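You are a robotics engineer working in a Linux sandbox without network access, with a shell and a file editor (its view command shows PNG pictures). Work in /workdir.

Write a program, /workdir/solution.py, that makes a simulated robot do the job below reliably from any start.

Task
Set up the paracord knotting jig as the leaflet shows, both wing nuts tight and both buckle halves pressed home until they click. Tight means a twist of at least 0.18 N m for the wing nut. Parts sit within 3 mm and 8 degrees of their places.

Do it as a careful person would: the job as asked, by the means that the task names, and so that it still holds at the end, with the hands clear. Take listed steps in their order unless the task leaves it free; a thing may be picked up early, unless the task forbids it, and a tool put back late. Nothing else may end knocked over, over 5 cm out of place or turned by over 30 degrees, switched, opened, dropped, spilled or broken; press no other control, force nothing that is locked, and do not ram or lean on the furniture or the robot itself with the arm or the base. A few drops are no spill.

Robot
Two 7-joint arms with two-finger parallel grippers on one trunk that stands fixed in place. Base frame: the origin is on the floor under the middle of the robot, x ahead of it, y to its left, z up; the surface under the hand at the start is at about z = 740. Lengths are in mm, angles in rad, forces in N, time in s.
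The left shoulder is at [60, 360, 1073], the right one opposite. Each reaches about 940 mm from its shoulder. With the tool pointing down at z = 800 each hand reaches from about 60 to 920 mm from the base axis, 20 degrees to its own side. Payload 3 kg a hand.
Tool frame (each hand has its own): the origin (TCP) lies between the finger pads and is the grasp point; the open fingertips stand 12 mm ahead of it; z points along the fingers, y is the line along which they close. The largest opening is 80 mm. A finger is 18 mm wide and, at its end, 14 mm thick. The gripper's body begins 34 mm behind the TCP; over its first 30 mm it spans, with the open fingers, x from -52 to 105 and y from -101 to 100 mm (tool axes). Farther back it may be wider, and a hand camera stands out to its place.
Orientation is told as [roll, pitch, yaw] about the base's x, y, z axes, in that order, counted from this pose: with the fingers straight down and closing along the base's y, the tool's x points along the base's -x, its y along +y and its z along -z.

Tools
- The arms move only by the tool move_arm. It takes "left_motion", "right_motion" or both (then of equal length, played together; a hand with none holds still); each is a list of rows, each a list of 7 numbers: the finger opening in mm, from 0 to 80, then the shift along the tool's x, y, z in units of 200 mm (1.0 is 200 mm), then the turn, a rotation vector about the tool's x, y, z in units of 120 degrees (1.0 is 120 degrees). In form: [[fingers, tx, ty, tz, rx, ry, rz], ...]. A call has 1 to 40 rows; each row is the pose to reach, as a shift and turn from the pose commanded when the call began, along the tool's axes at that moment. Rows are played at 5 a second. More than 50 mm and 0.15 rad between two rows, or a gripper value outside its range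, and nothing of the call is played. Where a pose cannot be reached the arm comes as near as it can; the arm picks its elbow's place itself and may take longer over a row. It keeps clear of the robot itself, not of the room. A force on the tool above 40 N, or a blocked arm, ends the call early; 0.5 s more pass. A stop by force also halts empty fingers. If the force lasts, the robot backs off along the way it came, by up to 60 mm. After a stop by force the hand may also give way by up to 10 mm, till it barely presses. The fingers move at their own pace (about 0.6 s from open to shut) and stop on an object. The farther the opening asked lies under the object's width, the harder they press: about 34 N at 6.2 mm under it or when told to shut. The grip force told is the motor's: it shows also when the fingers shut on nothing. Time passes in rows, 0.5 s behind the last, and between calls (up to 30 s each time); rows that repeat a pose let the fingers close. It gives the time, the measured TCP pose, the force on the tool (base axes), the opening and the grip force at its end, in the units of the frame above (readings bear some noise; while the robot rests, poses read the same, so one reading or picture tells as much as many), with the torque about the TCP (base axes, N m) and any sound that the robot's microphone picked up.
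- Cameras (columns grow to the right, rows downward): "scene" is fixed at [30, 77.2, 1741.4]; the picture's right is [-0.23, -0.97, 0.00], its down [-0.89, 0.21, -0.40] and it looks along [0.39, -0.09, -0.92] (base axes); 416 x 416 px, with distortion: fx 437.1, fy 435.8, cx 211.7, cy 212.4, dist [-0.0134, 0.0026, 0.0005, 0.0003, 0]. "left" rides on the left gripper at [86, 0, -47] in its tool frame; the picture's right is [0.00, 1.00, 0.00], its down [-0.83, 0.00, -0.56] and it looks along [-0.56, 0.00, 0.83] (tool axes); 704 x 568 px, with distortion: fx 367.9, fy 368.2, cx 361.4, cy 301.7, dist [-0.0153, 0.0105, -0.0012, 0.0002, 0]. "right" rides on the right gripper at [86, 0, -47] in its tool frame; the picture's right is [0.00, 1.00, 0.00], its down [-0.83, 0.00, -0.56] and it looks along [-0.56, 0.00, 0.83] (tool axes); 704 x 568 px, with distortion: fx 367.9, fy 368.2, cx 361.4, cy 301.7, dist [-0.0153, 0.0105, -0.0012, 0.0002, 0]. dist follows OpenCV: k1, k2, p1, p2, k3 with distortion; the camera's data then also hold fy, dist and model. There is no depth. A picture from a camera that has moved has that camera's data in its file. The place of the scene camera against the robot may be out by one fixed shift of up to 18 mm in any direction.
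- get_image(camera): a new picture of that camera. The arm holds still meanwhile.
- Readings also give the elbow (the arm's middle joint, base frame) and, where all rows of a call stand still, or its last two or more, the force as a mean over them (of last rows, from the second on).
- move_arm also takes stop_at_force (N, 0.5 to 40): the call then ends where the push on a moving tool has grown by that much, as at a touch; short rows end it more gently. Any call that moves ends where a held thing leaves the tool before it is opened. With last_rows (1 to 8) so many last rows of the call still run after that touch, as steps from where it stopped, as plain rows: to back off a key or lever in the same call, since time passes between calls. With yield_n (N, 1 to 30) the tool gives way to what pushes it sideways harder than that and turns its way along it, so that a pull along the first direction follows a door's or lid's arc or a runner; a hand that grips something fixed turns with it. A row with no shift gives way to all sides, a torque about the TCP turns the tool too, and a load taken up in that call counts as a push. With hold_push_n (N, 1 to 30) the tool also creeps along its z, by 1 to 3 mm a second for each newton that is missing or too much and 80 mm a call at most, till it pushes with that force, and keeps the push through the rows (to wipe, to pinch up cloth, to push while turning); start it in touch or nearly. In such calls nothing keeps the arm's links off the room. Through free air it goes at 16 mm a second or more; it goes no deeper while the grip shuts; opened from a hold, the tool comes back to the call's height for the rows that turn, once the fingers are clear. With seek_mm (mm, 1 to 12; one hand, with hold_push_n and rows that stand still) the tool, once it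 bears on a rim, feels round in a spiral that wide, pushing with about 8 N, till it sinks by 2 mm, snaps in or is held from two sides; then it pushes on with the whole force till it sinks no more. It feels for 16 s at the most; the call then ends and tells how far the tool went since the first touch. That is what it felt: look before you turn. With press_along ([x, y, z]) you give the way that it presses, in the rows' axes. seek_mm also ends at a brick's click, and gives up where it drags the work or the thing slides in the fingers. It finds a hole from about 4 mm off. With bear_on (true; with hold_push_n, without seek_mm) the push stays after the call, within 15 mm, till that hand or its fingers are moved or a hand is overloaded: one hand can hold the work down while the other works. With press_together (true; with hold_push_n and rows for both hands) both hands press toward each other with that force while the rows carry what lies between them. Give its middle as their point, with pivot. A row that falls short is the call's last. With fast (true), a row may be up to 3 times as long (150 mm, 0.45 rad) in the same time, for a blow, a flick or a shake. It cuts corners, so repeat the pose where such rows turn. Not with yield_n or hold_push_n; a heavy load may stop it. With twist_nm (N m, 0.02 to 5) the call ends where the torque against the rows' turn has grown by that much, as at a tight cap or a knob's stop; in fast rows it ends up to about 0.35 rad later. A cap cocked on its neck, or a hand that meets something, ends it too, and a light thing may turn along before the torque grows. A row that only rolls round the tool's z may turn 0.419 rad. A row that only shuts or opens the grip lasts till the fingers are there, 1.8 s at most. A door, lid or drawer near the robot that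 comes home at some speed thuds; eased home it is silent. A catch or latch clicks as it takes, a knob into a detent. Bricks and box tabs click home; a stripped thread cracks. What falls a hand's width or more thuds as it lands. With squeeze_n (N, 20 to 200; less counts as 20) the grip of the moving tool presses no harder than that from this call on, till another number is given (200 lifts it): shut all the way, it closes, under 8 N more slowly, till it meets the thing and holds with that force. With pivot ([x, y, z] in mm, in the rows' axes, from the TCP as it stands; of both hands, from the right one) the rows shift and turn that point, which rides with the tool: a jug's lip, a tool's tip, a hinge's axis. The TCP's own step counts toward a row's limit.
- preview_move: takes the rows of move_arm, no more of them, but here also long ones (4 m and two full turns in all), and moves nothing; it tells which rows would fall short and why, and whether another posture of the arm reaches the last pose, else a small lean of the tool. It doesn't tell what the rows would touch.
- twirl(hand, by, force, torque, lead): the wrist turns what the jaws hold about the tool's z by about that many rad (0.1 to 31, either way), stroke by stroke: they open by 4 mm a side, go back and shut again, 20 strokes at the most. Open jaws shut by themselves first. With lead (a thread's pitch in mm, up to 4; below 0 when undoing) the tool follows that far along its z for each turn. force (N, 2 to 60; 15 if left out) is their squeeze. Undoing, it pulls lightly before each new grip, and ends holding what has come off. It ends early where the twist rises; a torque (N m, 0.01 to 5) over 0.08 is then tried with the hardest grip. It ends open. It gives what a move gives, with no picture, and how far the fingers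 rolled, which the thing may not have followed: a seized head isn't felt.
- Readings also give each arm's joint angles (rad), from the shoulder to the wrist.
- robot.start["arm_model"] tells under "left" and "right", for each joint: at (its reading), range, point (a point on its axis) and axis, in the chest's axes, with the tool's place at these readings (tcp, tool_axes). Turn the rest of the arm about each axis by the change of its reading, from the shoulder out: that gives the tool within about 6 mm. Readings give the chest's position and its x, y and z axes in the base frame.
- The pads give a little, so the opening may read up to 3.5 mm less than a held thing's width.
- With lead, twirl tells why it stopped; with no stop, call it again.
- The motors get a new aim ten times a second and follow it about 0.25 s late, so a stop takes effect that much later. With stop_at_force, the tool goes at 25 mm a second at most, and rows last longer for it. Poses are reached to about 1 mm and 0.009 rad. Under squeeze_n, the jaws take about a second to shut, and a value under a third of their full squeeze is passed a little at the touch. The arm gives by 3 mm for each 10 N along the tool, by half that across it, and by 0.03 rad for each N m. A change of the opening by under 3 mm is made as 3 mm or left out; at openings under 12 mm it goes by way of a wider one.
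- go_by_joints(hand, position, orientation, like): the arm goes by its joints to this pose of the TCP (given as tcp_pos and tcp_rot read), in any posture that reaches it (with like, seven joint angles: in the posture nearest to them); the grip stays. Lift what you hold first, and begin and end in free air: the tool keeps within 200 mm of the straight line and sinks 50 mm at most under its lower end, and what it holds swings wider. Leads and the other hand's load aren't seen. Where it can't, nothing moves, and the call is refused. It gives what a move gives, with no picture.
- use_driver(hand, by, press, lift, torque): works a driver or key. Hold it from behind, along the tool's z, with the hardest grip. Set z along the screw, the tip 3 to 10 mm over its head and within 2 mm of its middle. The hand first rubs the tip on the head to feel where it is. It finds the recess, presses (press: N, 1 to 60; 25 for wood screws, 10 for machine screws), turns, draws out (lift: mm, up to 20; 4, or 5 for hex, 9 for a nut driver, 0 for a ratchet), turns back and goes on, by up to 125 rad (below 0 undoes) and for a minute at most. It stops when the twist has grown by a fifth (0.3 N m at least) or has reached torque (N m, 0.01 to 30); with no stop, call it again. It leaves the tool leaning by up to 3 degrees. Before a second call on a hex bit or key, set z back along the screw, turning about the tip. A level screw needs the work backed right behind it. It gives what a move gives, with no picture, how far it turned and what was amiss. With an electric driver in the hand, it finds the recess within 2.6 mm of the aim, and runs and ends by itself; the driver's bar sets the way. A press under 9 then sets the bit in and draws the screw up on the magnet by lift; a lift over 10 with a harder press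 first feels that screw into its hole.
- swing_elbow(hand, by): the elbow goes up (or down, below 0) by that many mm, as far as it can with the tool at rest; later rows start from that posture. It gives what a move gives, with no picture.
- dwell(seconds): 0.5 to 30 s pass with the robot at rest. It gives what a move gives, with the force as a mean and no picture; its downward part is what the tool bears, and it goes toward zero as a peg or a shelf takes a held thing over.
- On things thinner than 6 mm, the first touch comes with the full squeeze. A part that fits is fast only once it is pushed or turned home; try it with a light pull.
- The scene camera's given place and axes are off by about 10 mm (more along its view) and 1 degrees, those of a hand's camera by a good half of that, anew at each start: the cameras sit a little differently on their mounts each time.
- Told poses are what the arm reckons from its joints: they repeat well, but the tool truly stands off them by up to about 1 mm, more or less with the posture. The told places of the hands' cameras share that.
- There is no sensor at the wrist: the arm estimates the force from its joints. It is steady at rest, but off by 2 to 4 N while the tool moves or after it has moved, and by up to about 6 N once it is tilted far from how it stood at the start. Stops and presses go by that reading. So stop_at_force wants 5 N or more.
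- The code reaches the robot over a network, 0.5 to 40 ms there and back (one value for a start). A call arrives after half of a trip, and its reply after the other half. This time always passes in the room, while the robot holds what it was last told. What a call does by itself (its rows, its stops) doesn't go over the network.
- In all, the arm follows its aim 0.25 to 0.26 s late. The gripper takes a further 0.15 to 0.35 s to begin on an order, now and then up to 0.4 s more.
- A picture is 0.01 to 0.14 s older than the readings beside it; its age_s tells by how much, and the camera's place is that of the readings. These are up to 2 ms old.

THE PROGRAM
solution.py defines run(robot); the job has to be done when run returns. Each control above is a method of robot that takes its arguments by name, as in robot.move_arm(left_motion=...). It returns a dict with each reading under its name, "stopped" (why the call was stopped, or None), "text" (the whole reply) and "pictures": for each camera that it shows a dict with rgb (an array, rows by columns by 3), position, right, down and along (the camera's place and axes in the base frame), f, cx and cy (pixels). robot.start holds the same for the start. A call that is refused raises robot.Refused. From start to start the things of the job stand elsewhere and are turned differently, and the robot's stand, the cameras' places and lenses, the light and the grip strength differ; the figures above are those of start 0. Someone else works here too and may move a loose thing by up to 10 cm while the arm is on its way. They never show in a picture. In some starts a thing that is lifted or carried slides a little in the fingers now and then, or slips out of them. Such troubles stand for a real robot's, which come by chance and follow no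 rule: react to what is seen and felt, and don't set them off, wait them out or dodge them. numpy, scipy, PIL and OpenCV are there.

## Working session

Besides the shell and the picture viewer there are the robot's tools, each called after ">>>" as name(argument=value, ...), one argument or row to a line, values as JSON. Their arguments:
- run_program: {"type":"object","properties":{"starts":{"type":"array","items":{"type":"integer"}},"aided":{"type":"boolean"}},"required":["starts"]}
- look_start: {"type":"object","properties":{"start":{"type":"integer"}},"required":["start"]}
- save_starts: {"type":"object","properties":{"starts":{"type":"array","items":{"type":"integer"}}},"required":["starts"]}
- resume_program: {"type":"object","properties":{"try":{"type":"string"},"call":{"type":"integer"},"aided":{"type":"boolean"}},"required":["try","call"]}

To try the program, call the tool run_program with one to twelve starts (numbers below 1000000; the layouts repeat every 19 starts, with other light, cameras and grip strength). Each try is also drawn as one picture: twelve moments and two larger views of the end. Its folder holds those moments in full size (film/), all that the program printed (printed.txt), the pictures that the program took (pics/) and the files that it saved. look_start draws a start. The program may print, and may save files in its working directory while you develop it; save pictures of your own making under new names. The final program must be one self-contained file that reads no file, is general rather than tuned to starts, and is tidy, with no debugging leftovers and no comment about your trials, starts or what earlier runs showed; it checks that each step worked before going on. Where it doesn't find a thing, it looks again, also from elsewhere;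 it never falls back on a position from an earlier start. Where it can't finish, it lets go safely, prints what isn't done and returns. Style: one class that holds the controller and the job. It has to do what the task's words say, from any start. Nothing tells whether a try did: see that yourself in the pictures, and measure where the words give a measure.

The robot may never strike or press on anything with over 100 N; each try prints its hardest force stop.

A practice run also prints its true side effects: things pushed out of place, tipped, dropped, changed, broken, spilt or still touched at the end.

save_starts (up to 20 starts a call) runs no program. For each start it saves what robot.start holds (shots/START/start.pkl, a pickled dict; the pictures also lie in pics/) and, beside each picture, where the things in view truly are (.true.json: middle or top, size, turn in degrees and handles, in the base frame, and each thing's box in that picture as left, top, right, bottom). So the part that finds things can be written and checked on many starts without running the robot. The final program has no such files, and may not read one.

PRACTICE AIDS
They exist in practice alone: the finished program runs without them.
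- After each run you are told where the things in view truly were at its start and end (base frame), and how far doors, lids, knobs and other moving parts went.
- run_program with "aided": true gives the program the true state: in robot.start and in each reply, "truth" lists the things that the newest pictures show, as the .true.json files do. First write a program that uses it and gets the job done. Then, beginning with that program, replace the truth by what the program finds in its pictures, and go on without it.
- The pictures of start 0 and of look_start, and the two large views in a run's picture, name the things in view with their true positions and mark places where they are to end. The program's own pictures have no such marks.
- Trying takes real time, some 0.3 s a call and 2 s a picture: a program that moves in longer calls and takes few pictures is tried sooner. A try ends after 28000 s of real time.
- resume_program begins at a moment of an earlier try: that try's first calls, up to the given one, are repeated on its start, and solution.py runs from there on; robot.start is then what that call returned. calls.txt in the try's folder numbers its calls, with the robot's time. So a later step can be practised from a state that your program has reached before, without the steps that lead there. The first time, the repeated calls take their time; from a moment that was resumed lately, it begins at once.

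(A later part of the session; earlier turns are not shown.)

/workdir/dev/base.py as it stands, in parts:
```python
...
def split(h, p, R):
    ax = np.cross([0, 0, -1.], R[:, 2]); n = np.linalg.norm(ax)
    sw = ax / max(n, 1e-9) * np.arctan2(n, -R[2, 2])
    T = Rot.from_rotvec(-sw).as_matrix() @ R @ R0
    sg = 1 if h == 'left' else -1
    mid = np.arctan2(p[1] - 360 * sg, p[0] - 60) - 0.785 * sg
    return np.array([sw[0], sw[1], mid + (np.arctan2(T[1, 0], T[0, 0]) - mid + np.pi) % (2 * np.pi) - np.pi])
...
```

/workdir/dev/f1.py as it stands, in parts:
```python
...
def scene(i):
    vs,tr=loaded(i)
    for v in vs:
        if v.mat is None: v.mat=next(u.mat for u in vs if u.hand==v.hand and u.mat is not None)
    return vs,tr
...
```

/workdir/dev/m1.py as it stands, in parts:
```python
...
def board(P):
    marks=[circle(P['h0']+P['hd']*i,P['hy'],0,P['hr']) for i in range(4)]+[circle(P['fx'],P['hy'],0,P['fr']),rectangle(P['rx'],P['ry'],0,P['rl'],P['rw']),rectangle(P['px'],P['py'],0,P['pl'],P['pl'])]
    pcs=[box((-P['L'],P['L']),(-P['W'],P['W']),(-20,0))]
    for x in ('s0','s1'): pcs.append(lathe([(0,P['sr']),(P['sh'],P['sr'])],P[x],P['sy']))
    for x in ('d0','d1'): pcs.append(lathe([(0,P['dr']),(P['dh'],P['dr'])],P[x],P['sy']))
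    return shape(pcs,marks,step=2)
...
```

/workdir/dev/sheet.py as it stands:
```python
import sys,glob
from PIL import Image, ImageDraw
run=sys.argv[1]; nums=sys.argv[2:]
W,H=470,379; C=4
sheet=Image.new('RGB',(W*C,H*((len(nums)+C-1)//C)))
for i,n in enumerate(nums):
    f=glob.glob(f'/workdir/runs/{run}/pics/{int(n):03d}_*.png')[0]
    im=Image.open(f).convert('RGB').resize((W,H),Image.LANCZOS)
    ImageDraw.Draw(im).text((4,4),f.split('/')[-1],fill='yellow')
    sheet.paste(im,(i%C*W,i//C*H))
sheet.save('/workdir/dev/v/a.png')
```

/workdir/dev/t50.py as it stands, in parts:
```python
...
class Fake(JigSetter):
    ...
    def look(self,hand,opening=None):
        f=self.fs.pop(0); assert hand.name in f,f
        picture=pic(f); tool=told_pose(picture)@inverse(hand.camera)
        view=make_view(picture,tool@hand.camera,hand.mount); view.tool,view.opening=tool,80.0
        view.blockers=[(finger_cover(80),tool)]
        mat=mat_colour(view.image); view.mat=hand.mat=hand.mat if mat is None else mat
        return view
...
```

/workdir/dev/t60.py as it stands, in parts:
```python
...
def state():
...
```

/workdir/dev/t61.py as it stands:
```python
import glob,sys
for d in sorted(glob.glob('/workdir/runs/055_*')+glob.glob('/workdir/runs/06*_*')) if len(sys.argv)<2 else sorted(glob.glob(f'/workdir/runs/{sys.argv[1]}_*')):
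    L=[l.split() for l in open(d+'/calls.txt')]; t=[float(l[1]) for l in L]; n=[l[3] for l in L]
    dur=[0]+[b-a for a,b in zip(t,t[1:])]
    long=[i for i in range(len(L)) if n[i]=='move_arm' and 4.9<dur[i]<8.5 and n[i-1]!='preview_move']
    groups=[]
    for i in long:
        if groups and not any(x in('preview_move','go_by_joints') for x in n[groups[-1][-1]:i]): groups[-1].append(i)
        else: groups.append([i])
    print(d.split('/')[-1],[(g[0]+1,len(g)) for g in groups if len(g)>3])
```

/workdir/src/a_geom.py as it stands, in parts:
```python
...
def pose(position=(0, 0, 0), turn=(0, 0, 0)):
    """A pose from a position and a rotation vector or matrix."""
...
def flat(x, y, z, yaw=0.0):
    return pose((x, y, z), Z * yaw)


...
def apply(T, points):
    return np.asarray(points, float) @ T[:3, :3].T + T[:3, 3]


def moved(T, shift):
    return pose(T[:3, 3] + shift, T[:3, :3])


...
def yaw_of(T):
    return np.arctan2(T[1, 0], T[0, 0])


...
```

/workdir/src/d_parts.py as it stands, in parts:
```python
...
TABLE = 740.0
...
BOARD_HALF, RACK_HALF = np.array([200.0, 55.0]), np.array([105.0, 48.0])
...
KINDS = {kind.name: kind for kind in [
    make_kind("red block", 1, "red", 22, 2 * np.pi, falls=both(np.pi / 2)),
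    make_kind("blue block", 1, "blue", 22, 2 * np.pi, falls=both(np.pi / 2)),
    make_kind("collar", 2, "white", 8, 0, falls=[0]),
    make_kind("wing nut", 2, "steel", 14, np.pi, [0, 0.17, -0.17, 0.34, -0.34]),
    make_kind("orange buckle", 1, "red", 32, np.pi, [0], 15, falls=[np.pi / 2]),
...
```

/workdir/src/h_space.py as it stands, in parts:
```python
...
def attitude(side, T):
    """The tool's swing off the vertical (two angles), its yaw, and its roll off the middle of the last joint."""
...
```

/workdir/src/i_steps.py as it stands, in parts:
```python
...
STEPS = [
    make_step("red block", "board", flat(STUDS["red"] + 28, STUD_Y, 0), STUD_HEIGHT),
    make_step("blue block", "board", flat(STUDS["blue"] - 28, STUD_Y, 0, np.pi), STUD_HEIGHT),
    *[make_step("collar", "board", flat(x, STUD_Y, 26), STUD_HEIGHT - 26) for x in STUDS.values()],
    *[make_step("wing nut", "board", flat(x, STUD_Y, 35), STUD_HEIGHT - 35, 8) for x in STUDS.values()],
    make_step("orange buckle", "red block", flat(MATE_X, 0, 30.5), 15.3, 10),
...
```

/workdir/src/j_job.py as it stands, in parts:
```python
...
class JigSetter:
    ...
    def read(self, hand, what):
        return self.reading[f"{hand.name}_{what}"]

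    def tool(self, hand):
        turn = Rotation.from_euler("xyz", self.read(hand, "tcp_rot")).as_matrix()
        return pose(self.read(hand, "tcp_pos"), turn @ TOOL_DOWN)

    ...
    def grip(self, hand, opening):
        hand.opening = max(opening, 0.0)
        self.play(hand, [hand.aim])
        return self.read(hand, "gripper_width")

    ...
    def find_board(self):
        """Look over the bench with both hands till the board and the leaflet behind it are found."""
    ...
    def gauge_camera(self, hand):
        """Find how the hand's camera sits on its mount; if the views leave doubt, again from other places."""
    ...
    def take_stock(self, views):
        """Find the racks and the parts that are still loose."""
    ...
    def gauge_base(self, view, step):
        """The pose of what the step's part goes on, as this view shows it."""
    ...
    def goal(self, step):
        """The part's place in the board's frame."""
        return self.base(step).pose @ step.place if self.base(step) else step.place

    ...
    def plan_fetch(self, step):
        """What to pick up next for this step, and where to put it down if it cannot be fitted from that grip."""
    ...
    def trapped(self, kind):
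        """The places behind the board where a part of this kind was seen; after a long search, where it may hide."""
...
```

```bash
cd /workdir; export OMP_NUM_THREADS=1 OPENBLAS_NUM_THREADS=1
cat > solution.py <<'E'
import numpy as np
def run(robot):
    print(robot.start["text"])
    robot.get_image(camera="right"); robot.get_image(camera="scene")
    w=robot.start["right_gripper_width"]-9
    def show(t,r): print(t,r["stopped"],r["right_tcp_pos"],r["right_tcp_rot"],r["right_contact_force"],r["right_wrist_torque"],r["right_gripper_width"])
    turn=lambda a,n,w: [[w,0,0,0,0,0,a*(i+1)/n/np.radians(120)] for i in range(n)]
    show("still",robot.move_arm(right_motion=turn(0,3,w)))
    show("open",robot.move_arm(right_motion=turn(0,3,w+30)))
    robot.get_image(camera="right")
    show("shut",robot.move_arm(right_motion=turn(0,3,w)))
    for k in range(5): show("on",robot.move_arm(right_motion=turn(0.25,5,w),twist_nm=0.3))
    robot.get_image(camera="right")
E
cat > dev/t62.py <<'E'
exec(open('/workdir/dev/t50.py').read().rsplit("\nif __name__",1)[0])
run='060_start40009'
j=Fake(run); allf=list(j.fs); j.find_board()
for h in j.hands:
    j.gauge_camera(h); [j.look(h) for _ in range(3)]
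pickle.dump((j.scene,[(h.mount,h.mat) for h in j.hands]),open('/tmp/c40009.pkl','wb'))
for st in STEPS[:4]: j.fitted.append(Record(kind=st.kind,pose=j.goal(st),step=st,done=True))
st=STEPS[4]
for n in (230,239,265,275):
    j.fs=[f for f in allf if f'/{n}_' in f]; v=j.look(j.hands[1]); b=j.gauge_base(v,st)
    print(n,'tool',v.tool[:3,3].round(1),attitude(-1,v.tool),'nut',(b@st.place)[:3,3].round(1),'board',j.scene.board[:3,3].round(1),np.degrees(yaw_of(j.scene.board)).round(1),'leaflet',j.scene.leaflet[:3,3].round(),flush=True)
E
(python dev/t62.py > /tmp/t62.txt 2>&1 &) ; cat src/i_steps.py
```

```text
# ---------------------------------------------------------------- the leaflet's steps, and how each part is held

def make_step(name, base, place, entry, rest=3.0, play=0.0):
    """The part goes to this place on its base. It meets the base entry mm higher, and slides in freely to rest mm.

    A thin one may then lean in its hole, any way round, by the angle of its play."""
    axes = circle(0, 0, 0, play, 8 if play else 0)
    leanings = [pose(Z * entry / 2, axis) @ pose(-Z * entry / 2) for axis in axes]
    return Record(kind=KINDS[name], base=base, place=place, entry=entry, rest=rest, leanings=leanings)


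ROD_FOOT, PITCH, TIGHT = 16.0, 1.0, 0.3
STEPS = [
    make_step("red block", "board", flat(STUDS["red"] + 28, STUD_Y, 0), STUD_HEIGHT),
    make_step("blue block", "board", flat(STUDS["blue"] - 28, STUD_Y, 0, np.pi), STUD_HEIGHT),
    *[make_step("collar", "board", flat(x, STUD_Y, 26), STUD_HEIGHT - 26) for x in STUDS.values()],
    *[make_step("wing nut", "board", flat(x, STUD_Y, 35), STUD_HEIGHT - 35, 8) for x in STUDS.values()],
    make_step("orange buckle", "red block", flat(MATE_X, 0, 30.5), 15.3, 10),
    make_step("purple buckle", "blue block", flat(MATE_X, 0, 30), 17.7, 13),
    make_step("rod block", "board", flat(POCKET_X, 0, -14), 14),
    make_step("ball", "rod block", flat(0, 0, 34.7), 2),
    *[make_step("rod", "rod block", flat(x, y, ROD_FOOT), 36 - ROD_FOOT, play=0.04) for x, y in ROD_PLACES],
    make_step("spacer", "rod block", flat(0, 0, ROD_FOOT + 82.7), 12),
    *[make_step("peg", "board", flat(x, HOLE_Y, -14.6), 14) for x in PEG_HOLES[::-1]],
    make_step("fid", "board", flat(FID_HOLE, HOLE_Y, -15), 15, play=0.075),
]
PROBES = 0.8 * np.array([(0, 0), (1, 0), (-1, 0), (0, 1), (0, -1), (1, 1), (-1, -1), (1, -1), (-1, 1)])
TIPPY = "collar", "rod block"  # they turn in the fingers when pressed on a rim
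FELT_HOME = "wing nut", "orange buckle", "purple buckle"  # their twist or click tells that they are in place

UPRIGHT_GRIPS = {  # width, then the TCP's places (along the pads, height): those for fitting, and more for carrying
    "red block": (40, [(-24, 22)], [(x, z) for x in (-35, -12, 5, 20, 34) for z in (22, 30)]),
    "collar": (22, [(0, 13)], [(0, 16.5)]),
    "wing nut": (15.5, [(0, 14.5)], []),
    "orange buckle": (10.5, [(0, 31.5)], []),
    "purple buckle": (10.5, [(0, 24)], []),
    "rod block": (56, [(0, 29), (0, 38)], [(18, 34), (-18, 34)]),
    "ball": (28.5, [(0, 17.5), (0, 22)], []),
    "rod": (10, [(0, 76), (0, 84)], []),
    "spacer": (50, [(0, 13)], [(16, 13), (-16, 13)]),
    "peg": (13.7, [(0, 27), (0, 36)], []),
    "fid": (5.8, [(0, 56), (0, 64)], []),
}
UPRIGHT_GRIPS["blue block"] = UPRIGHT_GRIPS["red block"]
CROSSWISE_GRIPS = {  # on lying parts: width, and the TCP's place along the part; the first is for standing it up
    "wing nut": [(35.4, 20), (35.4, 14), (35.4, 24)],
    "orange buckle": [(30, 17), (30, 25), (30, 34)],
    "purple buckle": [(30, 1.5), (30, 9), (30, 17), (30, 29)],
    "rod": [(10, 42), (10, 20), (10, 66)],
    "peg": [(7.7, 4), (13.7, 24), (13.7, 36)],
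    "fid": [(5.8, 24), (5.8, 40), (5.8, 56)],
}
LENGTHWISE_GRIPS = {  # width, and the TCP's places across the part
    "wing nut": (12.6, [0]),
    "orange buckle": (36.8, [0, 8, -8]),
    "purple buckle": (32.4, [0, 10, -10]),
    "peg": (40.7, [0]),
}
TOPPLED_GRIPS = {  # width, and how far the TCP is from the end that is to go up and under the top
    "red block": (10.2, 2.3, 17), "blue block": (10.2, 2.3, 17), "rod block": (56, 12, 12),
    "orange buckle": (36.8, 5, 12), "purple buckle": (32.4, 5, 12), "collar": (22, 5, 6), "spacer": (50, 5, 12),
}
LEANS = (0.0, 0.18, -0.18, 0.35, -0.35, 0.52, -0.52, -0.7)
FINGER_ROOMS, WING_ROOM = (10.0, 20.0, 5.0), 32.0
HOVER, SLIDE = 70.0, 20.0  # the height to look from before a grip; how far a load may slide in the fingers


def lowest_grip(lean):
    """The TCP's height when the finger ends are just clear of the ground."""
    return 1.2 + 12.4 * np.cos(lean) + 9 * abs(np.sin(lean))


def make_grip(tool, width, lean, **more):
    """The tool's pose on a part. The fingers have to open wider than width, and meet the part by narrowest."""
    return Record(**{**dict(pose=tool, width=width, narrowest=width, lean=lean, slant=np.eye(4), cost=0.0), **more})


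def upright_grip(kind, place, lean, flip, least=0.0):
    """The tool's pose on a standing part: on an end block across its width, on the others across their thickness."""
    yaw = 0.0 if kind.period > np.pi else np.pi / 2
    tool = flat(0, 0, max(place[1], least + lowest_grip(lean)), yaw) @ tool_pose((place[0], 0, 0), np.pi * flip, lean)
    return make_grip(tool, UPRIGHT_GRIPS[kind.name][0], lean, place=place, flip=flip)


def lying_grip(way, width, along, lean, quarter=0, aside=0.0):
    """The tool's pose on a lying part, with the camera toward the part's foot or so many quarter turns from it."""
    tool = tool_pose((along - way.size[0] / 2, aside, lowest_grip(lean)), quarter * np.pi / 2, lean)
    return make_grip(inverse(way.pose) @ tool, width, lean)


def slanted(grips, axis, angle):
    """The same grips, come at askew about an axis of the part. The fingers turn the part into line as they shut."""
    return [changed(grip, slant=pose(grip.pose[:3, 3], axis * sign * angle) @ pose(-grip.pose[:3, 3]), cost=20 * angle)
            for grip in grips for sign in (1, -1)]


def fitting_grips(kind, places, least=0.0):
    flips = range(1 + (kind.period > np.pi))
    return [upright_grip(kind, place, lean, flip, least) for lean in LEANS for place in places for flip in flips]


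def carrying_grips(kind, way):
    """All grips on a part that rests this way."""
    if way.toppled:
        return [grip for grip, _ in tipping_grips(kind, way)]
    if way.upright:
        grips = fitting_grips(kind, UPRIGHT_GRIPS[kind.name][1] + UPRIGHT_GRIPS[kind.name][2], way.seat)
        by_the_head = [grip for grip in grips if kind.name == "peg" and not way.seat and grip.place[1] > 30]
        return grips + slanted(by_the_head, Y, 0.3) + slanted(by_the_head, Y, 0.55)
    length, asides = LENGTHWISE_GRIPS.get(kind.name, (0, []))
    crosswise = [lying_grip(way, *grip, lean, quarter) for grip in CROSSWISE_GRIPS[kind.name] for lean in LEANS
                 for quarter in (0, 2) if not way.rolled]
    lengthwise = [lying_grip(way, length, length / 2, lean, quarter, aside) for aside in asides for lean in LEANS
                  for quarter in (1, 3)]
    return crosswise + lengthwise + slanted(crosswise * ("buckle" in kind.name), X, 0.25)


def rough_grips(part):
    """Grips from all sides, for a part that lies awkwardly. It turns as it will when the fingers shut."""
    points, grips = apply(part.pose, part.kind.body.points), []
    middle = apply(part.pose, part.way.core.mean(0))
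    axis = np.linalg.svd(points - middle, full_matrices=False)[2][0]
    spots = [along for along in np.arange(-3, 4) * 14.0 if abs(along) < np.ptp(points @ axis) / 2 - 4]
    yaws = np.arange(0, part.way.period or 0.1, np.pi / 12)
    for along, yaw, lean, tilt in product(spots, yaws, (0, 0.35, -0.35, -0.7), (0, 0.2, -0.2, 0.4, -0.4)):
        tool = tool_pose(middle + along * axis, yaw, lean) @ pose(turn=X * tilt)
        local = apply(inverse(tool), points)
        local = local[abs(local[:, 0]) < 8]
        if len(local) == 0 or np.ptp(local[:, 1]) > 66:
            continue
        width, across = np.ptp(local[:, 1]), (local[:, 1].min() + local[:, 1].max()) / 2
        ends = apply(tool, box(both(9), across + np.array(both(width / 2 + 17)), [12.4]))
        for lift in (1.2, 7.0):
            depth = (apply(tool, local)[:, 2].min() + lift - ends[:, 2].min()) / tool[2, 2]
            reached = local[local[:, 2] < depth + 11, 1]
            if len(reached) and np.ptp(reached) > 0.98 * width:
                cost = 6 + width / 6 + 8 * abs(tilt) + abs(along) / 12 + lift / 3
                on_part = inverse(part.pose) @ tool @ pose((0, across, depth))
                grips.append(make_grip(on_part, width, lean, narrowest=5.0, cost=cost))
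    return sorted(grips, key=lambda grip: grip.cost)


def giving_grips(kind):
    """The grips on a lying part that leave its head to the other hand."""
    leans = {"orange buckle": (0.3, 0.42, 0.2), "purple buckle": (0.0,)}.get(kind.name, (0.0, 0.18))
    return [lying_grip(kind.lying, *CROSSWISE_GRIPS[kind.name][0], lean) for lean in leans]


def tipping_grip(kind, way, lean):
    """The tool's pose on a part that is to be tipped up. An end block is taken by its buckle half."""
    if not way.toppled:
        return lying_grip(way, *CROSSWISE_GRIPS[kind.name][0], lean, 2 * (lean >= 0))
    width, back, down = TOPPLED_GRIPS[kind.name]
    aside = MATE_X * way.pose[1, 0] * (kind.period > np.pi)
    tool = tool_pose((way.size[0] / 2 - back, aside, way.size[2] - down), np.pi * (lean >= 0), lean)
    return make_grip(inverse(way.pose) @ tool, width, lean, narrowest=width - 5)


def steepest(way):
    """The greatest tilt from which a part that is being tipped out of this rest does not fall back."""
    return np.arctan2(way.size[2], way.size[0]) - 0.25 if way.toppled else 0.7


def tipping_grips(kind, way):
    """The grips to tip a part up, each with the tilt that is left when the hand has leant over as far as it can."""
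    if way.rolled:  # the fingers have to reach the wing that rests on the ground
        grip = lying_grip(way, 34.5, 17, 0.18, 2)
        return [(changed(grip, pose=grip.pose @ pose(Z * 0.8), cost=3.0), np.pi / 2 - 0.18 - 0.88)]
    tilts = {lean: np.pi / 2 - abs(lean) - (0.88 if lean >= 0 else 0.62)
             for lean in (0.18, 0.35, 0.5, -0.44, -0.6, -0.78, 0)}
    return [(tipping_grip(kind, way, lean), tilt) for lean, tilt in tilts.items() if tilt < steepest(way)]


def let_go_poses(plan, way):
    """How to hold a part as it is let go of, against its pose at rest.

    That is level, or else as it lay; one that is being tipped up is let go of at a tilt."""
    part = plan.part
    grounded = lambda T: inverse(way.pose) @ moved(T, -Z * apply(T, part.kind.body.points)[:, 2].min())
    if plan.tilt:
        tilts = np.linspace(plan.tilt, steepest(part.way), 3 if part.way.toppled else 1)
        return [grounded(pose(turn=tilt * way.pose[:3, :3] @ part.way.pose[1, :3]) @ way.pose) for tilt in tilts]
    ground = part.pose @ inverse(part.way.pose)
    return [np.eye(4), grounded(pose(turn=-Z * yaw_of(ground)) @ pose(turn=ground[:3, :3]) @ part.way.pose)]
```

>>> resume_program(
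  try="060_start40009",
  call=235,
)

```text
start 40009: the program ran to its end; ended at 401 s after 12 calls; force stops 0; side effects: knot nut is still touched; picture: runs/062_start40009/film.png
truly, at the start (base frame, mm): jig board middle [547.0, -5.0, 772.0], turned 88.0 degrees; red end block middle [373.0, 202.0, 763.0], turned -96.0 degrees; nylon collar middle [433.0, 199.0, 744.0], turned 7.0 degrees; blue end block middle [346.0, -100.0, 764.0], turned -91.0 degrees; nylon collar middle [632.0, -241.0, 744.0], turned -73.0 degrees; rod block middle [421.0, 75.0, 758.0], turned -102.0 degrees; knotting rod middle [560.0, 349.0, 792.0], turned -90.0 degrees; cord peg middle [553.0, 232.0, 760.0], turned -176.0 degrees; knotting rod middle [560.0, 301.0, 792.0], turned -90.0 degrees; cord peg middle [741.0, 274.0, 760.0], turned 128.0 degrees; knotting rod middle [510.0, 349.0, 792.0], turned -90.0 degrees; cord peg middle [412.0, 406.0, 760.0], turned -150.0 degrees; knotting rod middle [510.0, 301.0, 792.0], turned -90.0 degrees; cord peg middle [693.0, 290.0, 760.0], turned -5.0 degrees; core ball middle [451.0, -86.0, 754.0], turned 159.0 degrees; rod spacer middle [380.0, -11.0, 745.0], turned -78.0 degrees
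truly, at the end (base frame, mm): jig board middle [548.0, -5.0, 772.0], turned 88.0 degrees; red end block middle [565.0, -152.0, 783.0], turned 88.0 degrees; blue end block middle [570.0, 39.0, 784.0], turned -91.0 degrees; nylon collar middle [565.0, -180.0, 790.0], turned -45.0 degrees; rod block middle [421.0, 75.0, 758.0], turned -102.0 degrees; knotting rod middle [560.0, 349.0, 792.0], turned -90.0 degrees; cord peg middle [553.0, 232.0, 760.0], turned -176.0 degrees; knotting rod middle [560.0, 301.0, 792.0], turned -90.0 degrees; cord peg middle [741.0, 274.0, 760.0], turned 128.0 degrees; knotting rod middle [510.0, 349.0, 792.0], turned -90.0 degrees; cord peg middle [412.0, 406.0, 760.0], turned -150.0 degrees; knotting rod middle [510.0, 301.0, 792.0], turned -90.0 degrees; cord peg middle [693.0, 290.0, 760.0], turned -5.0 degrees; core ball middle [451.0, -86.0, 754.0], turned 159.0 degrees; rod spacer middle [380.0, -11.0, 745.0], turned -78.0 degrees; lacing fid middle [543.0, -286.0, 784.0], turned -82.0 degrees
time_s: 388.8
left_tcp_pos: [319.9, 499.8, 1049.9]
left_tcp_rot: [0.004, 0.002, 0.002]
left_contact_force: [-1.1, 0.1, 0.4]
left_wrist_torque: [-0.09, 0.0, 0.08]
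left_gripper_width: 55.7
left_gripper_force: 0.0
left_joint angles: [-0.225, -0.843, -0.257, 2.833, -0.213, 1.145, -0.307]
left_elbow: [-123.1, 339.8, 1343.1]
right_tcp_pos: [564.8, -180.2, 810.0]
right_tcp_rot: [0.004, -0.005, 2.168]
right_contact_force: [-1.1, -2.5, 0.7]
right_wrist_torque: [0.35, -0.13, -0.05]
right_gripper_width: 15.4
right_gripper_force: 23.8
right_joint angles: [0.222, 0.431, 0.11, 2.258, -0.096, 0.461, -1.761]
right_elbow: [260.0, -306.2, 1326.1]
right joints allow a turn about the tool's z of: [4.538, -2.443]
chest position: [-0.0, 0.0, 1073.2]
chest axes: [[1.0, 0.0, 0.0], [0.0, 1.0, 0.0], [0.0, 0.0, 1.0]]
stopped in row 5 (right hand): the torque grew by the amount asked; the commanded pose is now the measured one
still None [564.8, -180.2, 810.0] [0.004, -0.005, 2.168] [-0.9, -2.4, 0.8] [0.35, -0.11, -0.05] 15.4
open None [564.8, -180.2, 810.1] [0.004, -0.005, 2.168] [-1.0, -2.7, 0.8] [0.36, -0.12, -0.02] 36.4
shut None [564.8, -180.2, 810.0] [0.004, -0.005, 2.168] [-1.0, -2.5, 0.6] [0.35, -0.13, -0.03] 15.4
on None [564.8, -180.2, 810.0] [0.004, -0.005, 1.92] [-0.3, -2.2, 0.5] [0.53, -0.05, -0.1] 15.4
on None [564.8, -180.2, 810.0] [0.004, -0.005, 1.674] [0.1, -2.0, 0.5] [0.18, 0.0, -0.04] 15.4
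on None [564.8, -180.1, 809.9] [0.005, 0.0, 1.423] [-1.8, -1.1, 0.9] [0.2, -0.05, -0.11] 15.4
on None [564.7, -180.1, 809.9] [0.007, -0.002, 1.168] [-2.0, -2.3, 1.8] [0.46, -0.37, -0.08] 15.4
on None [564.7, -180.1, 809.9] [0.009, 0.003, 0.921] [-2.4, -1.6, 0.7] [0.24, -0.32, 0.0] 15.4
```

```bash
cd /workdir; cp /tmp/final_v2.py solution.py; cat /tmp/t62.txt; ls runs | tail -2
```

```text
230 tool [ 565.6 -184.   844.8] (array([ 3.78317853e-03, -2.19056142e-04,  2.68874897e+00]), np.float64(1.56842824803714)) nut [ 565.7 -181.9  795.9] board [549.6  -6.3 761.1] 88.1 leaflet [645.   9. 740.]
239 tool [ 564.2 -180.1  816. ] (array([-0.0039127 , -0.00140637, -0.4525811 ]), np.float64(-1.5806186591357405)) nut [ 564.8 -180.2  796. ] board [548.5  -4.5 761.1] 88.1 leaflet [645.   9. 740.]
265 tool [ 565.2 -180.2  809.9] (array([ 0.00396333,  0.00405551, -0.44298029]), np.float64(-1.5702329821760201)) nut [ 565.5 -180.2  795.9] board [549.   -4.5 761.1] 88.2 leaflet [645.   9. 740.]
275 tool [ 566.1 -182.7  865.1] (array([0.00363431, 0.00583462, 2.16727195]), np.float64(1.044859829412645)) nut [ 566.4 -181.9  795.8] board [549.8  -6.4 761.1] 88.3 leaflet [645.   9. 740.]
060_start40012
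062_start40009
```

```bash
cd /workdir; cat > solution.py <<'E'
import numpy as np
def run(robot):
    w=6.5; S={"r":robot.start}
    def go(t,a,n,w,z=0,**o):
        y0=S["r"]["right_tcp_rot"][2]
        r=S["r"]=robot.move_arm(right_motion=[[w,0,0,z*(i+1)/n/200,0,0,a*(i+1)/n/np.radians(120)] for i in range(n)],**o)
        if t: print(t,"STOP" if r["stopped"] else "-","turned %.3f"%((y0-r["right_tcp_rot"][2]+np.pi)%(2*np.pi)-np.pi),r["right_wrist_torque"],r["right_gripper_width"],r["right_tcp_rot"][2],r["text"].split("\n")[-1][:20] if r["stopped"] else "")
        return bool(r["stopped"])
    first=S["r"]["right_tcp_rot"][2]
    for k in range(5): go("slow",0.45,15,w,twist_nm=0.3)
    left=S["r"]["right_tcp_rot"][2]+0.45
    go("rest",left,6,w)
    for stroke in range(12):
        go("",0,1,47.5); go("",-np.pi,23,47.5); go("",0,1,w)
        if go("fast",np.pi,23,w,twist_nm=0.3):
            res=[go("  slow",0.45,15,w,twist_nm=0.3)]
            while res[-1] and len(res)<5: res.append(go("  slow",0.45,15,w,twist_nm=0.3))
            if all(res) or len(res)>1: break
            left=S["r"]["right_tcp_rot"][2]+0.45
            if left>0 and go("rest",left,int(left/0.14)+1,w,twist_nm=0.3): 
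                for k in range(4): go("  slow",0.45,15,w,twist_nm=0.3)
                break
    go("open",0,2,47.5)
    robot.get_image(camera="right")
E
```

```text
(no output)
```

>>> resume_program(
  try="060_start40009",
  call=235,
)

```text
start 40009: the program ran to its end; ended at 514 s after 43 calls; force stops 0; side effects: none; picture: runs/063_start40009/film.png
truly, at the start (base frame, mm): jig board middle [547.0, -5.0, 772.0], turned 88.0 degrees; red end block middle [373.0, 202.0, 763.0], turned -96.0 degrees; nylon collar middle [433.0, 199.0, 744.0], turned 7.0 degrees; blue end block middle [346.0, -100.0, 764.0], turned -91.0 degrees; nylon collar middle [632.0, -241.0, 744.0], turned -73.0 degrees; rod block middle [421.0, 75.0, 758.0], turned -102.0 degrees; knotting rod middle [560.0, 349.0, 792.0], turned -90.0 degrees; cord peg middle [553.0, 232.0, 760.0], turned -176.0 degrees; knotting rod middle [560.0, 301.0, 792.0], turned -90.0 degrees; cord peg middle [741.0, 274.0, 760.0], turned 128.0 degrees; knotting rod middle [510.0, 349.0, 792.0], turned -90.0 degrees; cord peg middle [412.0, 406.0, 760.0], turned -150.0 degrees; knotting rod middle [510.0, 301.0, 792.0], turned -90.0 degrees; cord peg middle [693.0, 290.0, 760.0], turned -5.0 degrees; core ball middle [451.0, -86.0, 754.0], turned 159.0 degrees; rod spacer middle [380.0, -11.0, 745.0], turned -78.0 degrees
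truly, at the end (base frame, mm): jig board middle [548.0, -5.0, 772.0], turned 88.0 degrees; red end block middle [565.0, -153.0, 783.0], turned 88.0 degrees; nylon collar middle [572.0, 67.0, 790.0], turned 81.0 degrees; blue end block middle [571.0, 39.0, 784.0], turned -91.0 degrees; nylon collar middle [564.0, -181.0, 790.0], turned -45.0 degrees; rod block middle [421.0, 75.0, 758.0], turned -102.0 degrees; knotting rod middle [560.0, 349.0, 792.0], turned -90.0 degrees; cord peg middle [553.0, 232.0, 760.0], turned -176.0 degrees; knotting rod middle [560.0, 301.0, 792.0], turned -90.0 degrees; knotting rod middle [510.0, 349.0, 792.0], turned -90.0 degrees; cord peg middle [412.0, 406.0, 760.0], turned -150.0 degrees; knotting rod middle [510.0, 301.0, 792.0], turned -90.0 degrees; cord peg middle [693.0, 290.0, 760.0], turned -5.0 degrees; core ball middle [451.0, -86.0, 754.0], turned 159.0 degrees; rod spacer middle [380.0, -11.0, 745.0], turned -78.0 degrees; lacing fid middle [543.0, -286.0, 784.0], turned -82.0 degrees
slow - turned 0.447 [0.35, -0.3, -0.12] 15.4 1.721 
slow - turned 0.454 [0.12, -0.1, -0.19] 15.4 1.267 
slow - turned 0.450 [0.28, -0.37, -0.05] 15.4 0.817 
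slow - turned 0.450 [0.31, -0.13, -0.1] 15.4 0.367 
slow - turned 0.449 [0.48, -0.15, -0.13] 15.4 -0.082 
rest - turned 0.370 [0.12, 0.0, -0.18] 15.4 -0.452 
fast - turned 3.138 [0.38, -0.27, -0.08] 15.4 -0.447 
fast - turned 3.140 [0.21, -0.04, -0.09] 15.2 -0.447 
fast - turned -3.138 [0.41, -0.28, -0.08] 15.2 -0.452 
fast STOP turned 0.638 [0.08, -0.27, -0.03] 15.2 2.055 stopped in row 7 (ri
  slow - turned 0.454 [0.5, -0.18, -0.13] 15.2 1.601 
rest - turned 2.055 [0.65, -0.02, 0.0] 15.2 -0.454 
fast - turned -3.140 [0.41, -0.11, 0.02] 15.2 -0.448 
fast - turned 3.137 [0.3, -0.08, -0.07] 15.1 -0.449 
fast STOP turned 1.009 [0.31, -0.1, 0.0] 15.1 1.679 stopped in row 9 (ri
  slow STOP turned 0.084 [0.34, -0.17, -0.22] 15.2 1.595 stopped in row 5 (ri
  slow STOP turned 0.010 [0.34, -0.07, -0.2] 15.2 1.585 stopped in row 3 (ri
  slow STOP turned 0.019 [0.34, -0.19, -0.2] 15.2 1.566 stopped in row 3 (ri
  slow STOP turned 0.011 [0.09, -0.39, -0.22] 15.2 1.555 stopped in row 3 (ri
  slow STOP turned 0.009 [0.21, -0.53, -0.1] 15.2 1.546 stopped in row 3 (ri
open - turned 0.000 [0.2, -0.47, -0.05] 47.2 1.546
```

```bash
cd /workdir; cp /tmp/final_v2.py solution.py; sed -n 476,680p src/j_job.py | grep -n "def plan_fetch" -A48 | cut -d- -f2- | head -75; ls runs/060_start40004/pics | grep png | tail -75 | tr '\n' ' '; cat runs/060_start40004/printed.txt; cat dev/t60.py
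```

```text
76:    def plan_fetch(self, step):
        """What to pick up next for this step, and where to put it down if it cannot be fitted from that grip."""
        parts = [part for part in self.loose if part.kind is step.kind]
        if not parts:
            raise RuntimeError(f"the {step.kind.name} was not found")
        on_board = [part for part in parts
                    if covers(BOARD, self.scene.board, apply(part.pose, part.way.core), 0).any()]
        fittings, parts = self.fittings(step, *on_board[:1]), on_board[:1] or parts
        for part in [] if fittings else self.loose:  # a loose part may keep the hand from the place
            if not fittings and self.fittings(step, part):
                if part.kind is not step.kind:
                    return self.plan_removal(part)
                fittings, parts = self.fittings(step, part), [part]
        if not fittings:
            raise RuntimeError(f"the place of the {step.kind.name} cannot be reached")
        plan = min((self.plan_pick(part, fittings, self.obstacles(part)) for part in parts), key=lambda p: p.cost)
        detour = fittings[0].cost + (12 if step.kind.name == "wing nut" else 6)
        if plan.cost > detour + 2:
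            carry = min((self.plan_carry(part, self.obstacles(part)) for part in parts), key=lambda p: p.cost)
            plan = carry if carry.cost + detour < plan.cost else plan
        if plan.cost == np.inf:
            return self.plan_clearing(parts)
        if plan.fitting is None:
            plan.put = self.plan_put(plan, fittings, self.obstacles(plan.part))
        return plan

    # ------------------------------------------------------------ handling

    def pick(self, plan):
        """Take the part, after a last look at it. Tells False if it is not where it was."""
        hand, part, grip = plan.hand, plan.part, plan.grip
        self.park(self.other(hand))
        hand.opening = min(hand.opening, plan.opening)
        self.travel(hand, above(part.pose @ plan.turn @ grip.pose, HOVER))
        if not self.confirm(hand, self.look(hand, plan.opening), part):
            return False
        target = part.pose @ plan.turn @ grip.pose
        self.settle(hand, above(target, 30))
        if self.play(hand, self.rows(hand, [target], 25), stop_at_force=9):
            self.note("touch", self.tool(hand)[2, 3] - target[2, 3])
            if self.tool(hand)[2, 3] > target[2, 3] + 3:
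                raise self.mishap(hand, target, f"the fingers met something on the way to the {part.kind.name}")
            self.rise(hand, 0.3)
        self.loose = other_than(self.loose, part)
        self.take(hand, part, part.pose @ plan.turn, grip)
        self.move(hand, above(target, 22), speed=40)
        self.move(hand, above(target, HOVER - 10), speed=100)
        if not self.holds(hand) and self.pinches(hand):
            self.lower(hand, target)
492_left.png 520_left.png 527_right.png 544_right.png 554_right.png 569_left.png 580_left.png 584_left.png 593_left.png 609_right.png 618_right.png 625_left.png 636_left.png 646_left.png 650_left.png 661_left.png 668_left.png 672_left.png 691_left.png 695_left.png 699_left.png 703_left.png 710_right.png 714_right.png 718_right.png 722_right.png 730_left.png 739_left.png 746_left.png 750_left.png 759_left.png 766_left.png 771_left.png 781_left.png 789_left.png 799_left.png 803_left.png 807_left.png 811_left.png 819_right.png 823_right.png 827_right.png 831_right.png 841_left.png 845_left.png 849_left.png 853_left.png 861_right.png 865_right.png 869_right.png 873_right.png 883_left.png 887_left.png 891_left.png 895_left.png 903_right.png 907_right.png 911_right.png 915_right.png 925_left.png 929_left.png 933_left.png 937_left.png 944_right.png 948_right.png 953_right.png 957_right.png 967_left.png 971_left.png 975_left.png 979_left.png 986_right.png 990_right.png 994_right.png 998_right.png Trouble: the right hand did not get there: stopped in row 15 (right hand): the held thing left the tool; the commanded pose is now the measured one
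Trouble: the left hand did not get there: stopped in row 13 (left hand): the held thing left the tool; the commanded pose is now the measured one
Trouble: the rod cannot be reached
Trouble: the rod cannot be reached
Trouble: the rod cannot be reached
Trouble: the rod cannot be reached
Trouble: the rod cannot be reached
Trouble: the rod cannot be reached
Trouble: the rod cannot be reached
Trouble: the rod cannot be reached
Not done: rod
Not done: spacer
Not done: peg
Not done: fid
The job is not finished.
exec(open('/workdir/dev/t50.py').read().rsplit("\nif __name__",1)[0])
def state():
    run='060_start40004'; j=Fake(run); j.allf=list(j.fs); sc,loose,ms=pickle.load(open('/tmp/st40004.pkl','rb')); j.scene=Record(**sc)
    for h,(m,mat) in zip(j.hands,ms): h.mount,h.mat=m,mat; h.aim=h.home
    for st in STEPS[:13]:
        j.fitted.append(Record(kind=st.kind,pose=j.goal(st)@flat(0,0,0,-np.pi/2*(st.kind.name=='rod block')),step=st,done=True))
    for d in loose:
        k=KINDS[d['kind']]
        if k.name!='rod': j.loose.append(Record(kind=k,pose=d['pose'],way=(k.rests+k.toppled)[d['way']],score=d['score']))
    j.lose(KINDS['rod'],flat(560,0,880)); return j
if __name__=='__main__':
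  j=state()
  for n,fl in ((799,1),(841,2)):
    i=[k for k,f in enumerate(j.allf) if f.split('/')[-1].startswith(f'{n}_')][0]; j.fs=j.allf[i:i+8]; j.failures=fl
    vs=[j.look(h) for h in j.hands for _ in range(4)]
    for v in vs: v.blockers.append((STAND_COVER,j.scene.leaflet))
    j.loose=[p for p in j.loose if p.kind.name!='rod']
    j.search(vs,KINDS['rod'],j.scene.board[:2,3],(330,520),True)
    for p in j.loose:
        if p.kind.name=='rod': print(n,round(p.score,2),p.pose[:3,3].round(),p.pose[:3,2].round(2),p.way.upright)
    pl=j.trapped(KINDS['rod']); print('trapped',pl)
    try: j.widen_gap(pl[0] if pl else np.array([568,-49,745.]))
    except Exception as e: print('widen:',repr(e))
```

```bash
cd /workdir; export OMP_NUM_THREADS=1 OPENBLAS_NUM_THREADS=1; nproc
cat > dev/t63.py <<'E'
exec(open('/workdir/dev/t60.py').read().rsplit("\nif __name__",1)[0])
import time
mode=sys.argv[1]; j=state(); t0=time.time()
if mode=='plan':
    shift=float(sys.argv[2]); j.failures=3
    print('board',j.scene.board[:3,3].round(),np.degrees(yaw_of(j.scene.board)),'leaflet',j.scene.leaflet[:3,3].round(),BOARD_HALF)
    j.scene.board=moved(j.scene.board,-X*shift); k=KINDS['rod']
    T=flat(568,-49,TABLE,np.pi/2)@k.lying.pose
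    T=moved(T,np.array([568,-49,0])-apply(T,k.lying.core.mean(0))*(1,1,0))
    j.loose.append(Record(kind=k,pose=T,way=k.lying,score=0.5))
    print('trapped',j.trapped(k))
    try:
        p=j.plan_fetch(STEPS[13]); print(shift,'plan',p.cost,p.hand.name,p.part.kind.name,(p.pose@p.grip.pose).round(2))
    except Exception as e: print(shift,repr(e))
else:
    n=int(sys.argv[2]); j.fitted=j.fitted[:11]; j.failures=1
    i=[k for k,f in enumerate(j.allf) if f.split('/')[-1].startswith(f'{n}_')][0]; j.fs=j.allf[i:i+8]
    vs=[j.look(h) for h in j.hands for _ in range(4)]
    j.take_stock(vs); show(j); print('trapped',j.trapped(KINDS['rod']))
print(mode,time.time()-t0)
E
for a in "plan 0" "plan 28" "plan 42" "survey 691"; do (timeout 200 python dev/t63.py $a > "/tmp/t63_${a// /_}.txt" 2>&1 &); done
grep -n "def plan_clearing" -A22 src/j_job.py; grep -n "def plan_carry" -A16 src/j_job.py; grep -n "def plan_removal" -A14 src/j_job.py; python dev/sheet.py 060_start40004 668 672 691 695 699 703 710 714 718 722 789 799; sleep 45; tail -n 20 /tmp/t63_*.txt
```

```text
1
542:    def plan_clearing(self, parts):
543-        """Carry off a loose part that keeps the hand from one of these."""
544-        for part, other in product(parts, other_than(self.loose, *parts)):
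545-            near = norm((other.pose - part.pose)[:2, 3]) < 170 and not other.way.seat
546-            if near and self.plan_carry(part, self.obstacles(part, other)).cost < np.inf:
547-                with suppress(RuntimeError):
548-                    return self.plan_removal(other)
549-        raise RuntimeError(f"the {parts[0].kind.name} cannot be reached")
550-
551-    def plan_fetch(self, step):
552-        """What to pick up next for this step, and where to put it down if it cannot be fitted from that grip."""
553-        parts = [part for part in self.loose if part.kind is step.kind]
554-        if not parts:
555-            raise RuntimeError(f"the {step.kind.name} was not found")
556-        on_board = [part for part in parts
557-                    if covers(BOARD, self.scene.board, apply(part.pose, part.way.core), 0).any()]
558-        fittings, parts = self.fittings(step, *on_board[:1]), on_board[:1] or parts
559-        for part in [] if fittings else self.loose:  # a loose part may keep the hand from the place
560-            if not fittings and self.fittings(step, part):
561-                if part.kind is not step.kind:
562-                    return self.plan_removal(part)
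563-                fittings, parts = self.fittings(step, part), [part]
564-        if not fittings:
480:    def plan_carry(self, part, obstacles):
481-        """The cheapest way to take the part just to put it down elsewhere."""
482-        options = lambda grips: [(grip.cost, hand, grip, {}) for grip in grips for hand in self.hands]
483-        plan = self.cheapest(part, options(carrying_grips(part.kind, part.way)), obstacles)
484-        if plan.cost < 16:
485-            return plan
486-        return min(plan, self.cheapest(part, options(rough_grips(part)), obstacles), key=lambda option: option.cost)
487-
488-    def free_places(self, kind, way, obstacles):
489-        """Poses for a part on open ground of the mat or between the end blocks, the roomiest and nearest first."""
490-        scene = self.scene
491-        grid = make_grid(scene.board[:2, 3] - 450, scene.board[:2, 3] + 450, 5)
492-        shelf = inside(scene.board @ pose((-51, -12, 0)), (50, 37), grid.places) & (way.size[2] < 60)
493-        free = inside(scene.mat, scene.mat_half - 10, grid.places)
494-        free &= ~inside(scene.leaflet @ pose((200, 0, 0)), (210, 220), grid.places)
495-        for body, T in obstacles:
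496-            if not any(body is other for other in SURROUNDINGS):
535:    def plan_removal(self, part):
536-        """Carry a part that is in the way to open ground."""
537-        plan = self.plan_carry(part, self.obstacles(part))
538-        if plan.cost == np.inf:
539-            raise RuntimeError(f"the {part.kind.name} is in the way and cannot be reached")
540-        return changed(plan, put=self.plan_put(plan, [], self.obstacles()))
541-
542-    def plan_clearing(self, parts):
543-        """Carry off a loose part that keeps the hand from one of these."""
544-        for part, other in product(parts, other_than(self.loose, *parts)):
545-            near = norm((other.pose - part.pose)[:2, 3]) < 170 and not other.way.seat
546-            if near and self.plan_carry(part, self.obstacles(part, other)).cost < np.inf:
547-                with suppress(RuntimeError):
548-                    return self.plan_removal(other)
549-        raise RuntimeError(f"the {parts[0].kind.name} cannot be reached")
==> /tmp/t63_plan_0.txt <==
board [508.  24. 760.] -89.87222699071665 leaflet [588.   5. 740.] [200.  55.]
trapped [array([ 568.00654433, -106.3971875 ,  745.        ])]
0.0 RuntimeError('the rod cannot be reached')
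plan 22.626646518707275

==> /tmp/t63_plan_28.txt <==
board [508.  24. 760.] -89.87222699071665 leaflet [588.   5. 740.] [200.  55.]
trapped [array([ 568.00654433, -106.3971875 ,  745.        ])]
28.0 RuntimeError('the rod cannot be reached')
plan 22.57454824447632

==> /tmp/t63_plan_42.txt <==
board [508.  24. 760.] -89.87222699071665 leaflet [588.   5. 740.] [200.  55.]
trapped [array([ 568.00654433, -106.3971875 ,  745.        ])]
42.0 plan 25.223883302951783 left rod [[-9.7000e-01  2.6000e-01  0.0000e+00  5.6128e+02]
 [ 2.6000e-01  9.7000e-01  0.0000e+00 -3.2080e+01]
 [ 0.0000e+00  0.0000e+00 -1.0000e+00  7.5360e+02]
 [ 0.0000e+00  0.0000e+00  0.0000e+00  1.0000e+00]]
plan 23.449058532714844

==> /tmp/t63_survey_691.txt <==
board [508.  24. 760.] racks [array([470., 322.]), array([ 455., -245.])]
  spacer         [314.   6. 745.] score 0.71 upright True seat 0.0
  peg            [312. 329. 761.] score 0.69 upright True seat 0.0
  peg            [288. 191. 761.] score 0.67 upright True seat 0.0
  peg            [604. 323. 747.] score 0.60 upright False seat 0.0
  peg            [576. 418. 761.] score 0.58 upright True seat 0.0
  fid            [ 530. -222.  779.] score 0.82 upright True seat 15
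  rod            [493. 347. 829.] score 0.75 upright True seat 15
  rod            [543. 350. 829.] score 0.72 upright True seat 15
  rod            [496. 299. 829.] score 0.70 upright True seat 15
trapped []
survey 26.36436152458191
```

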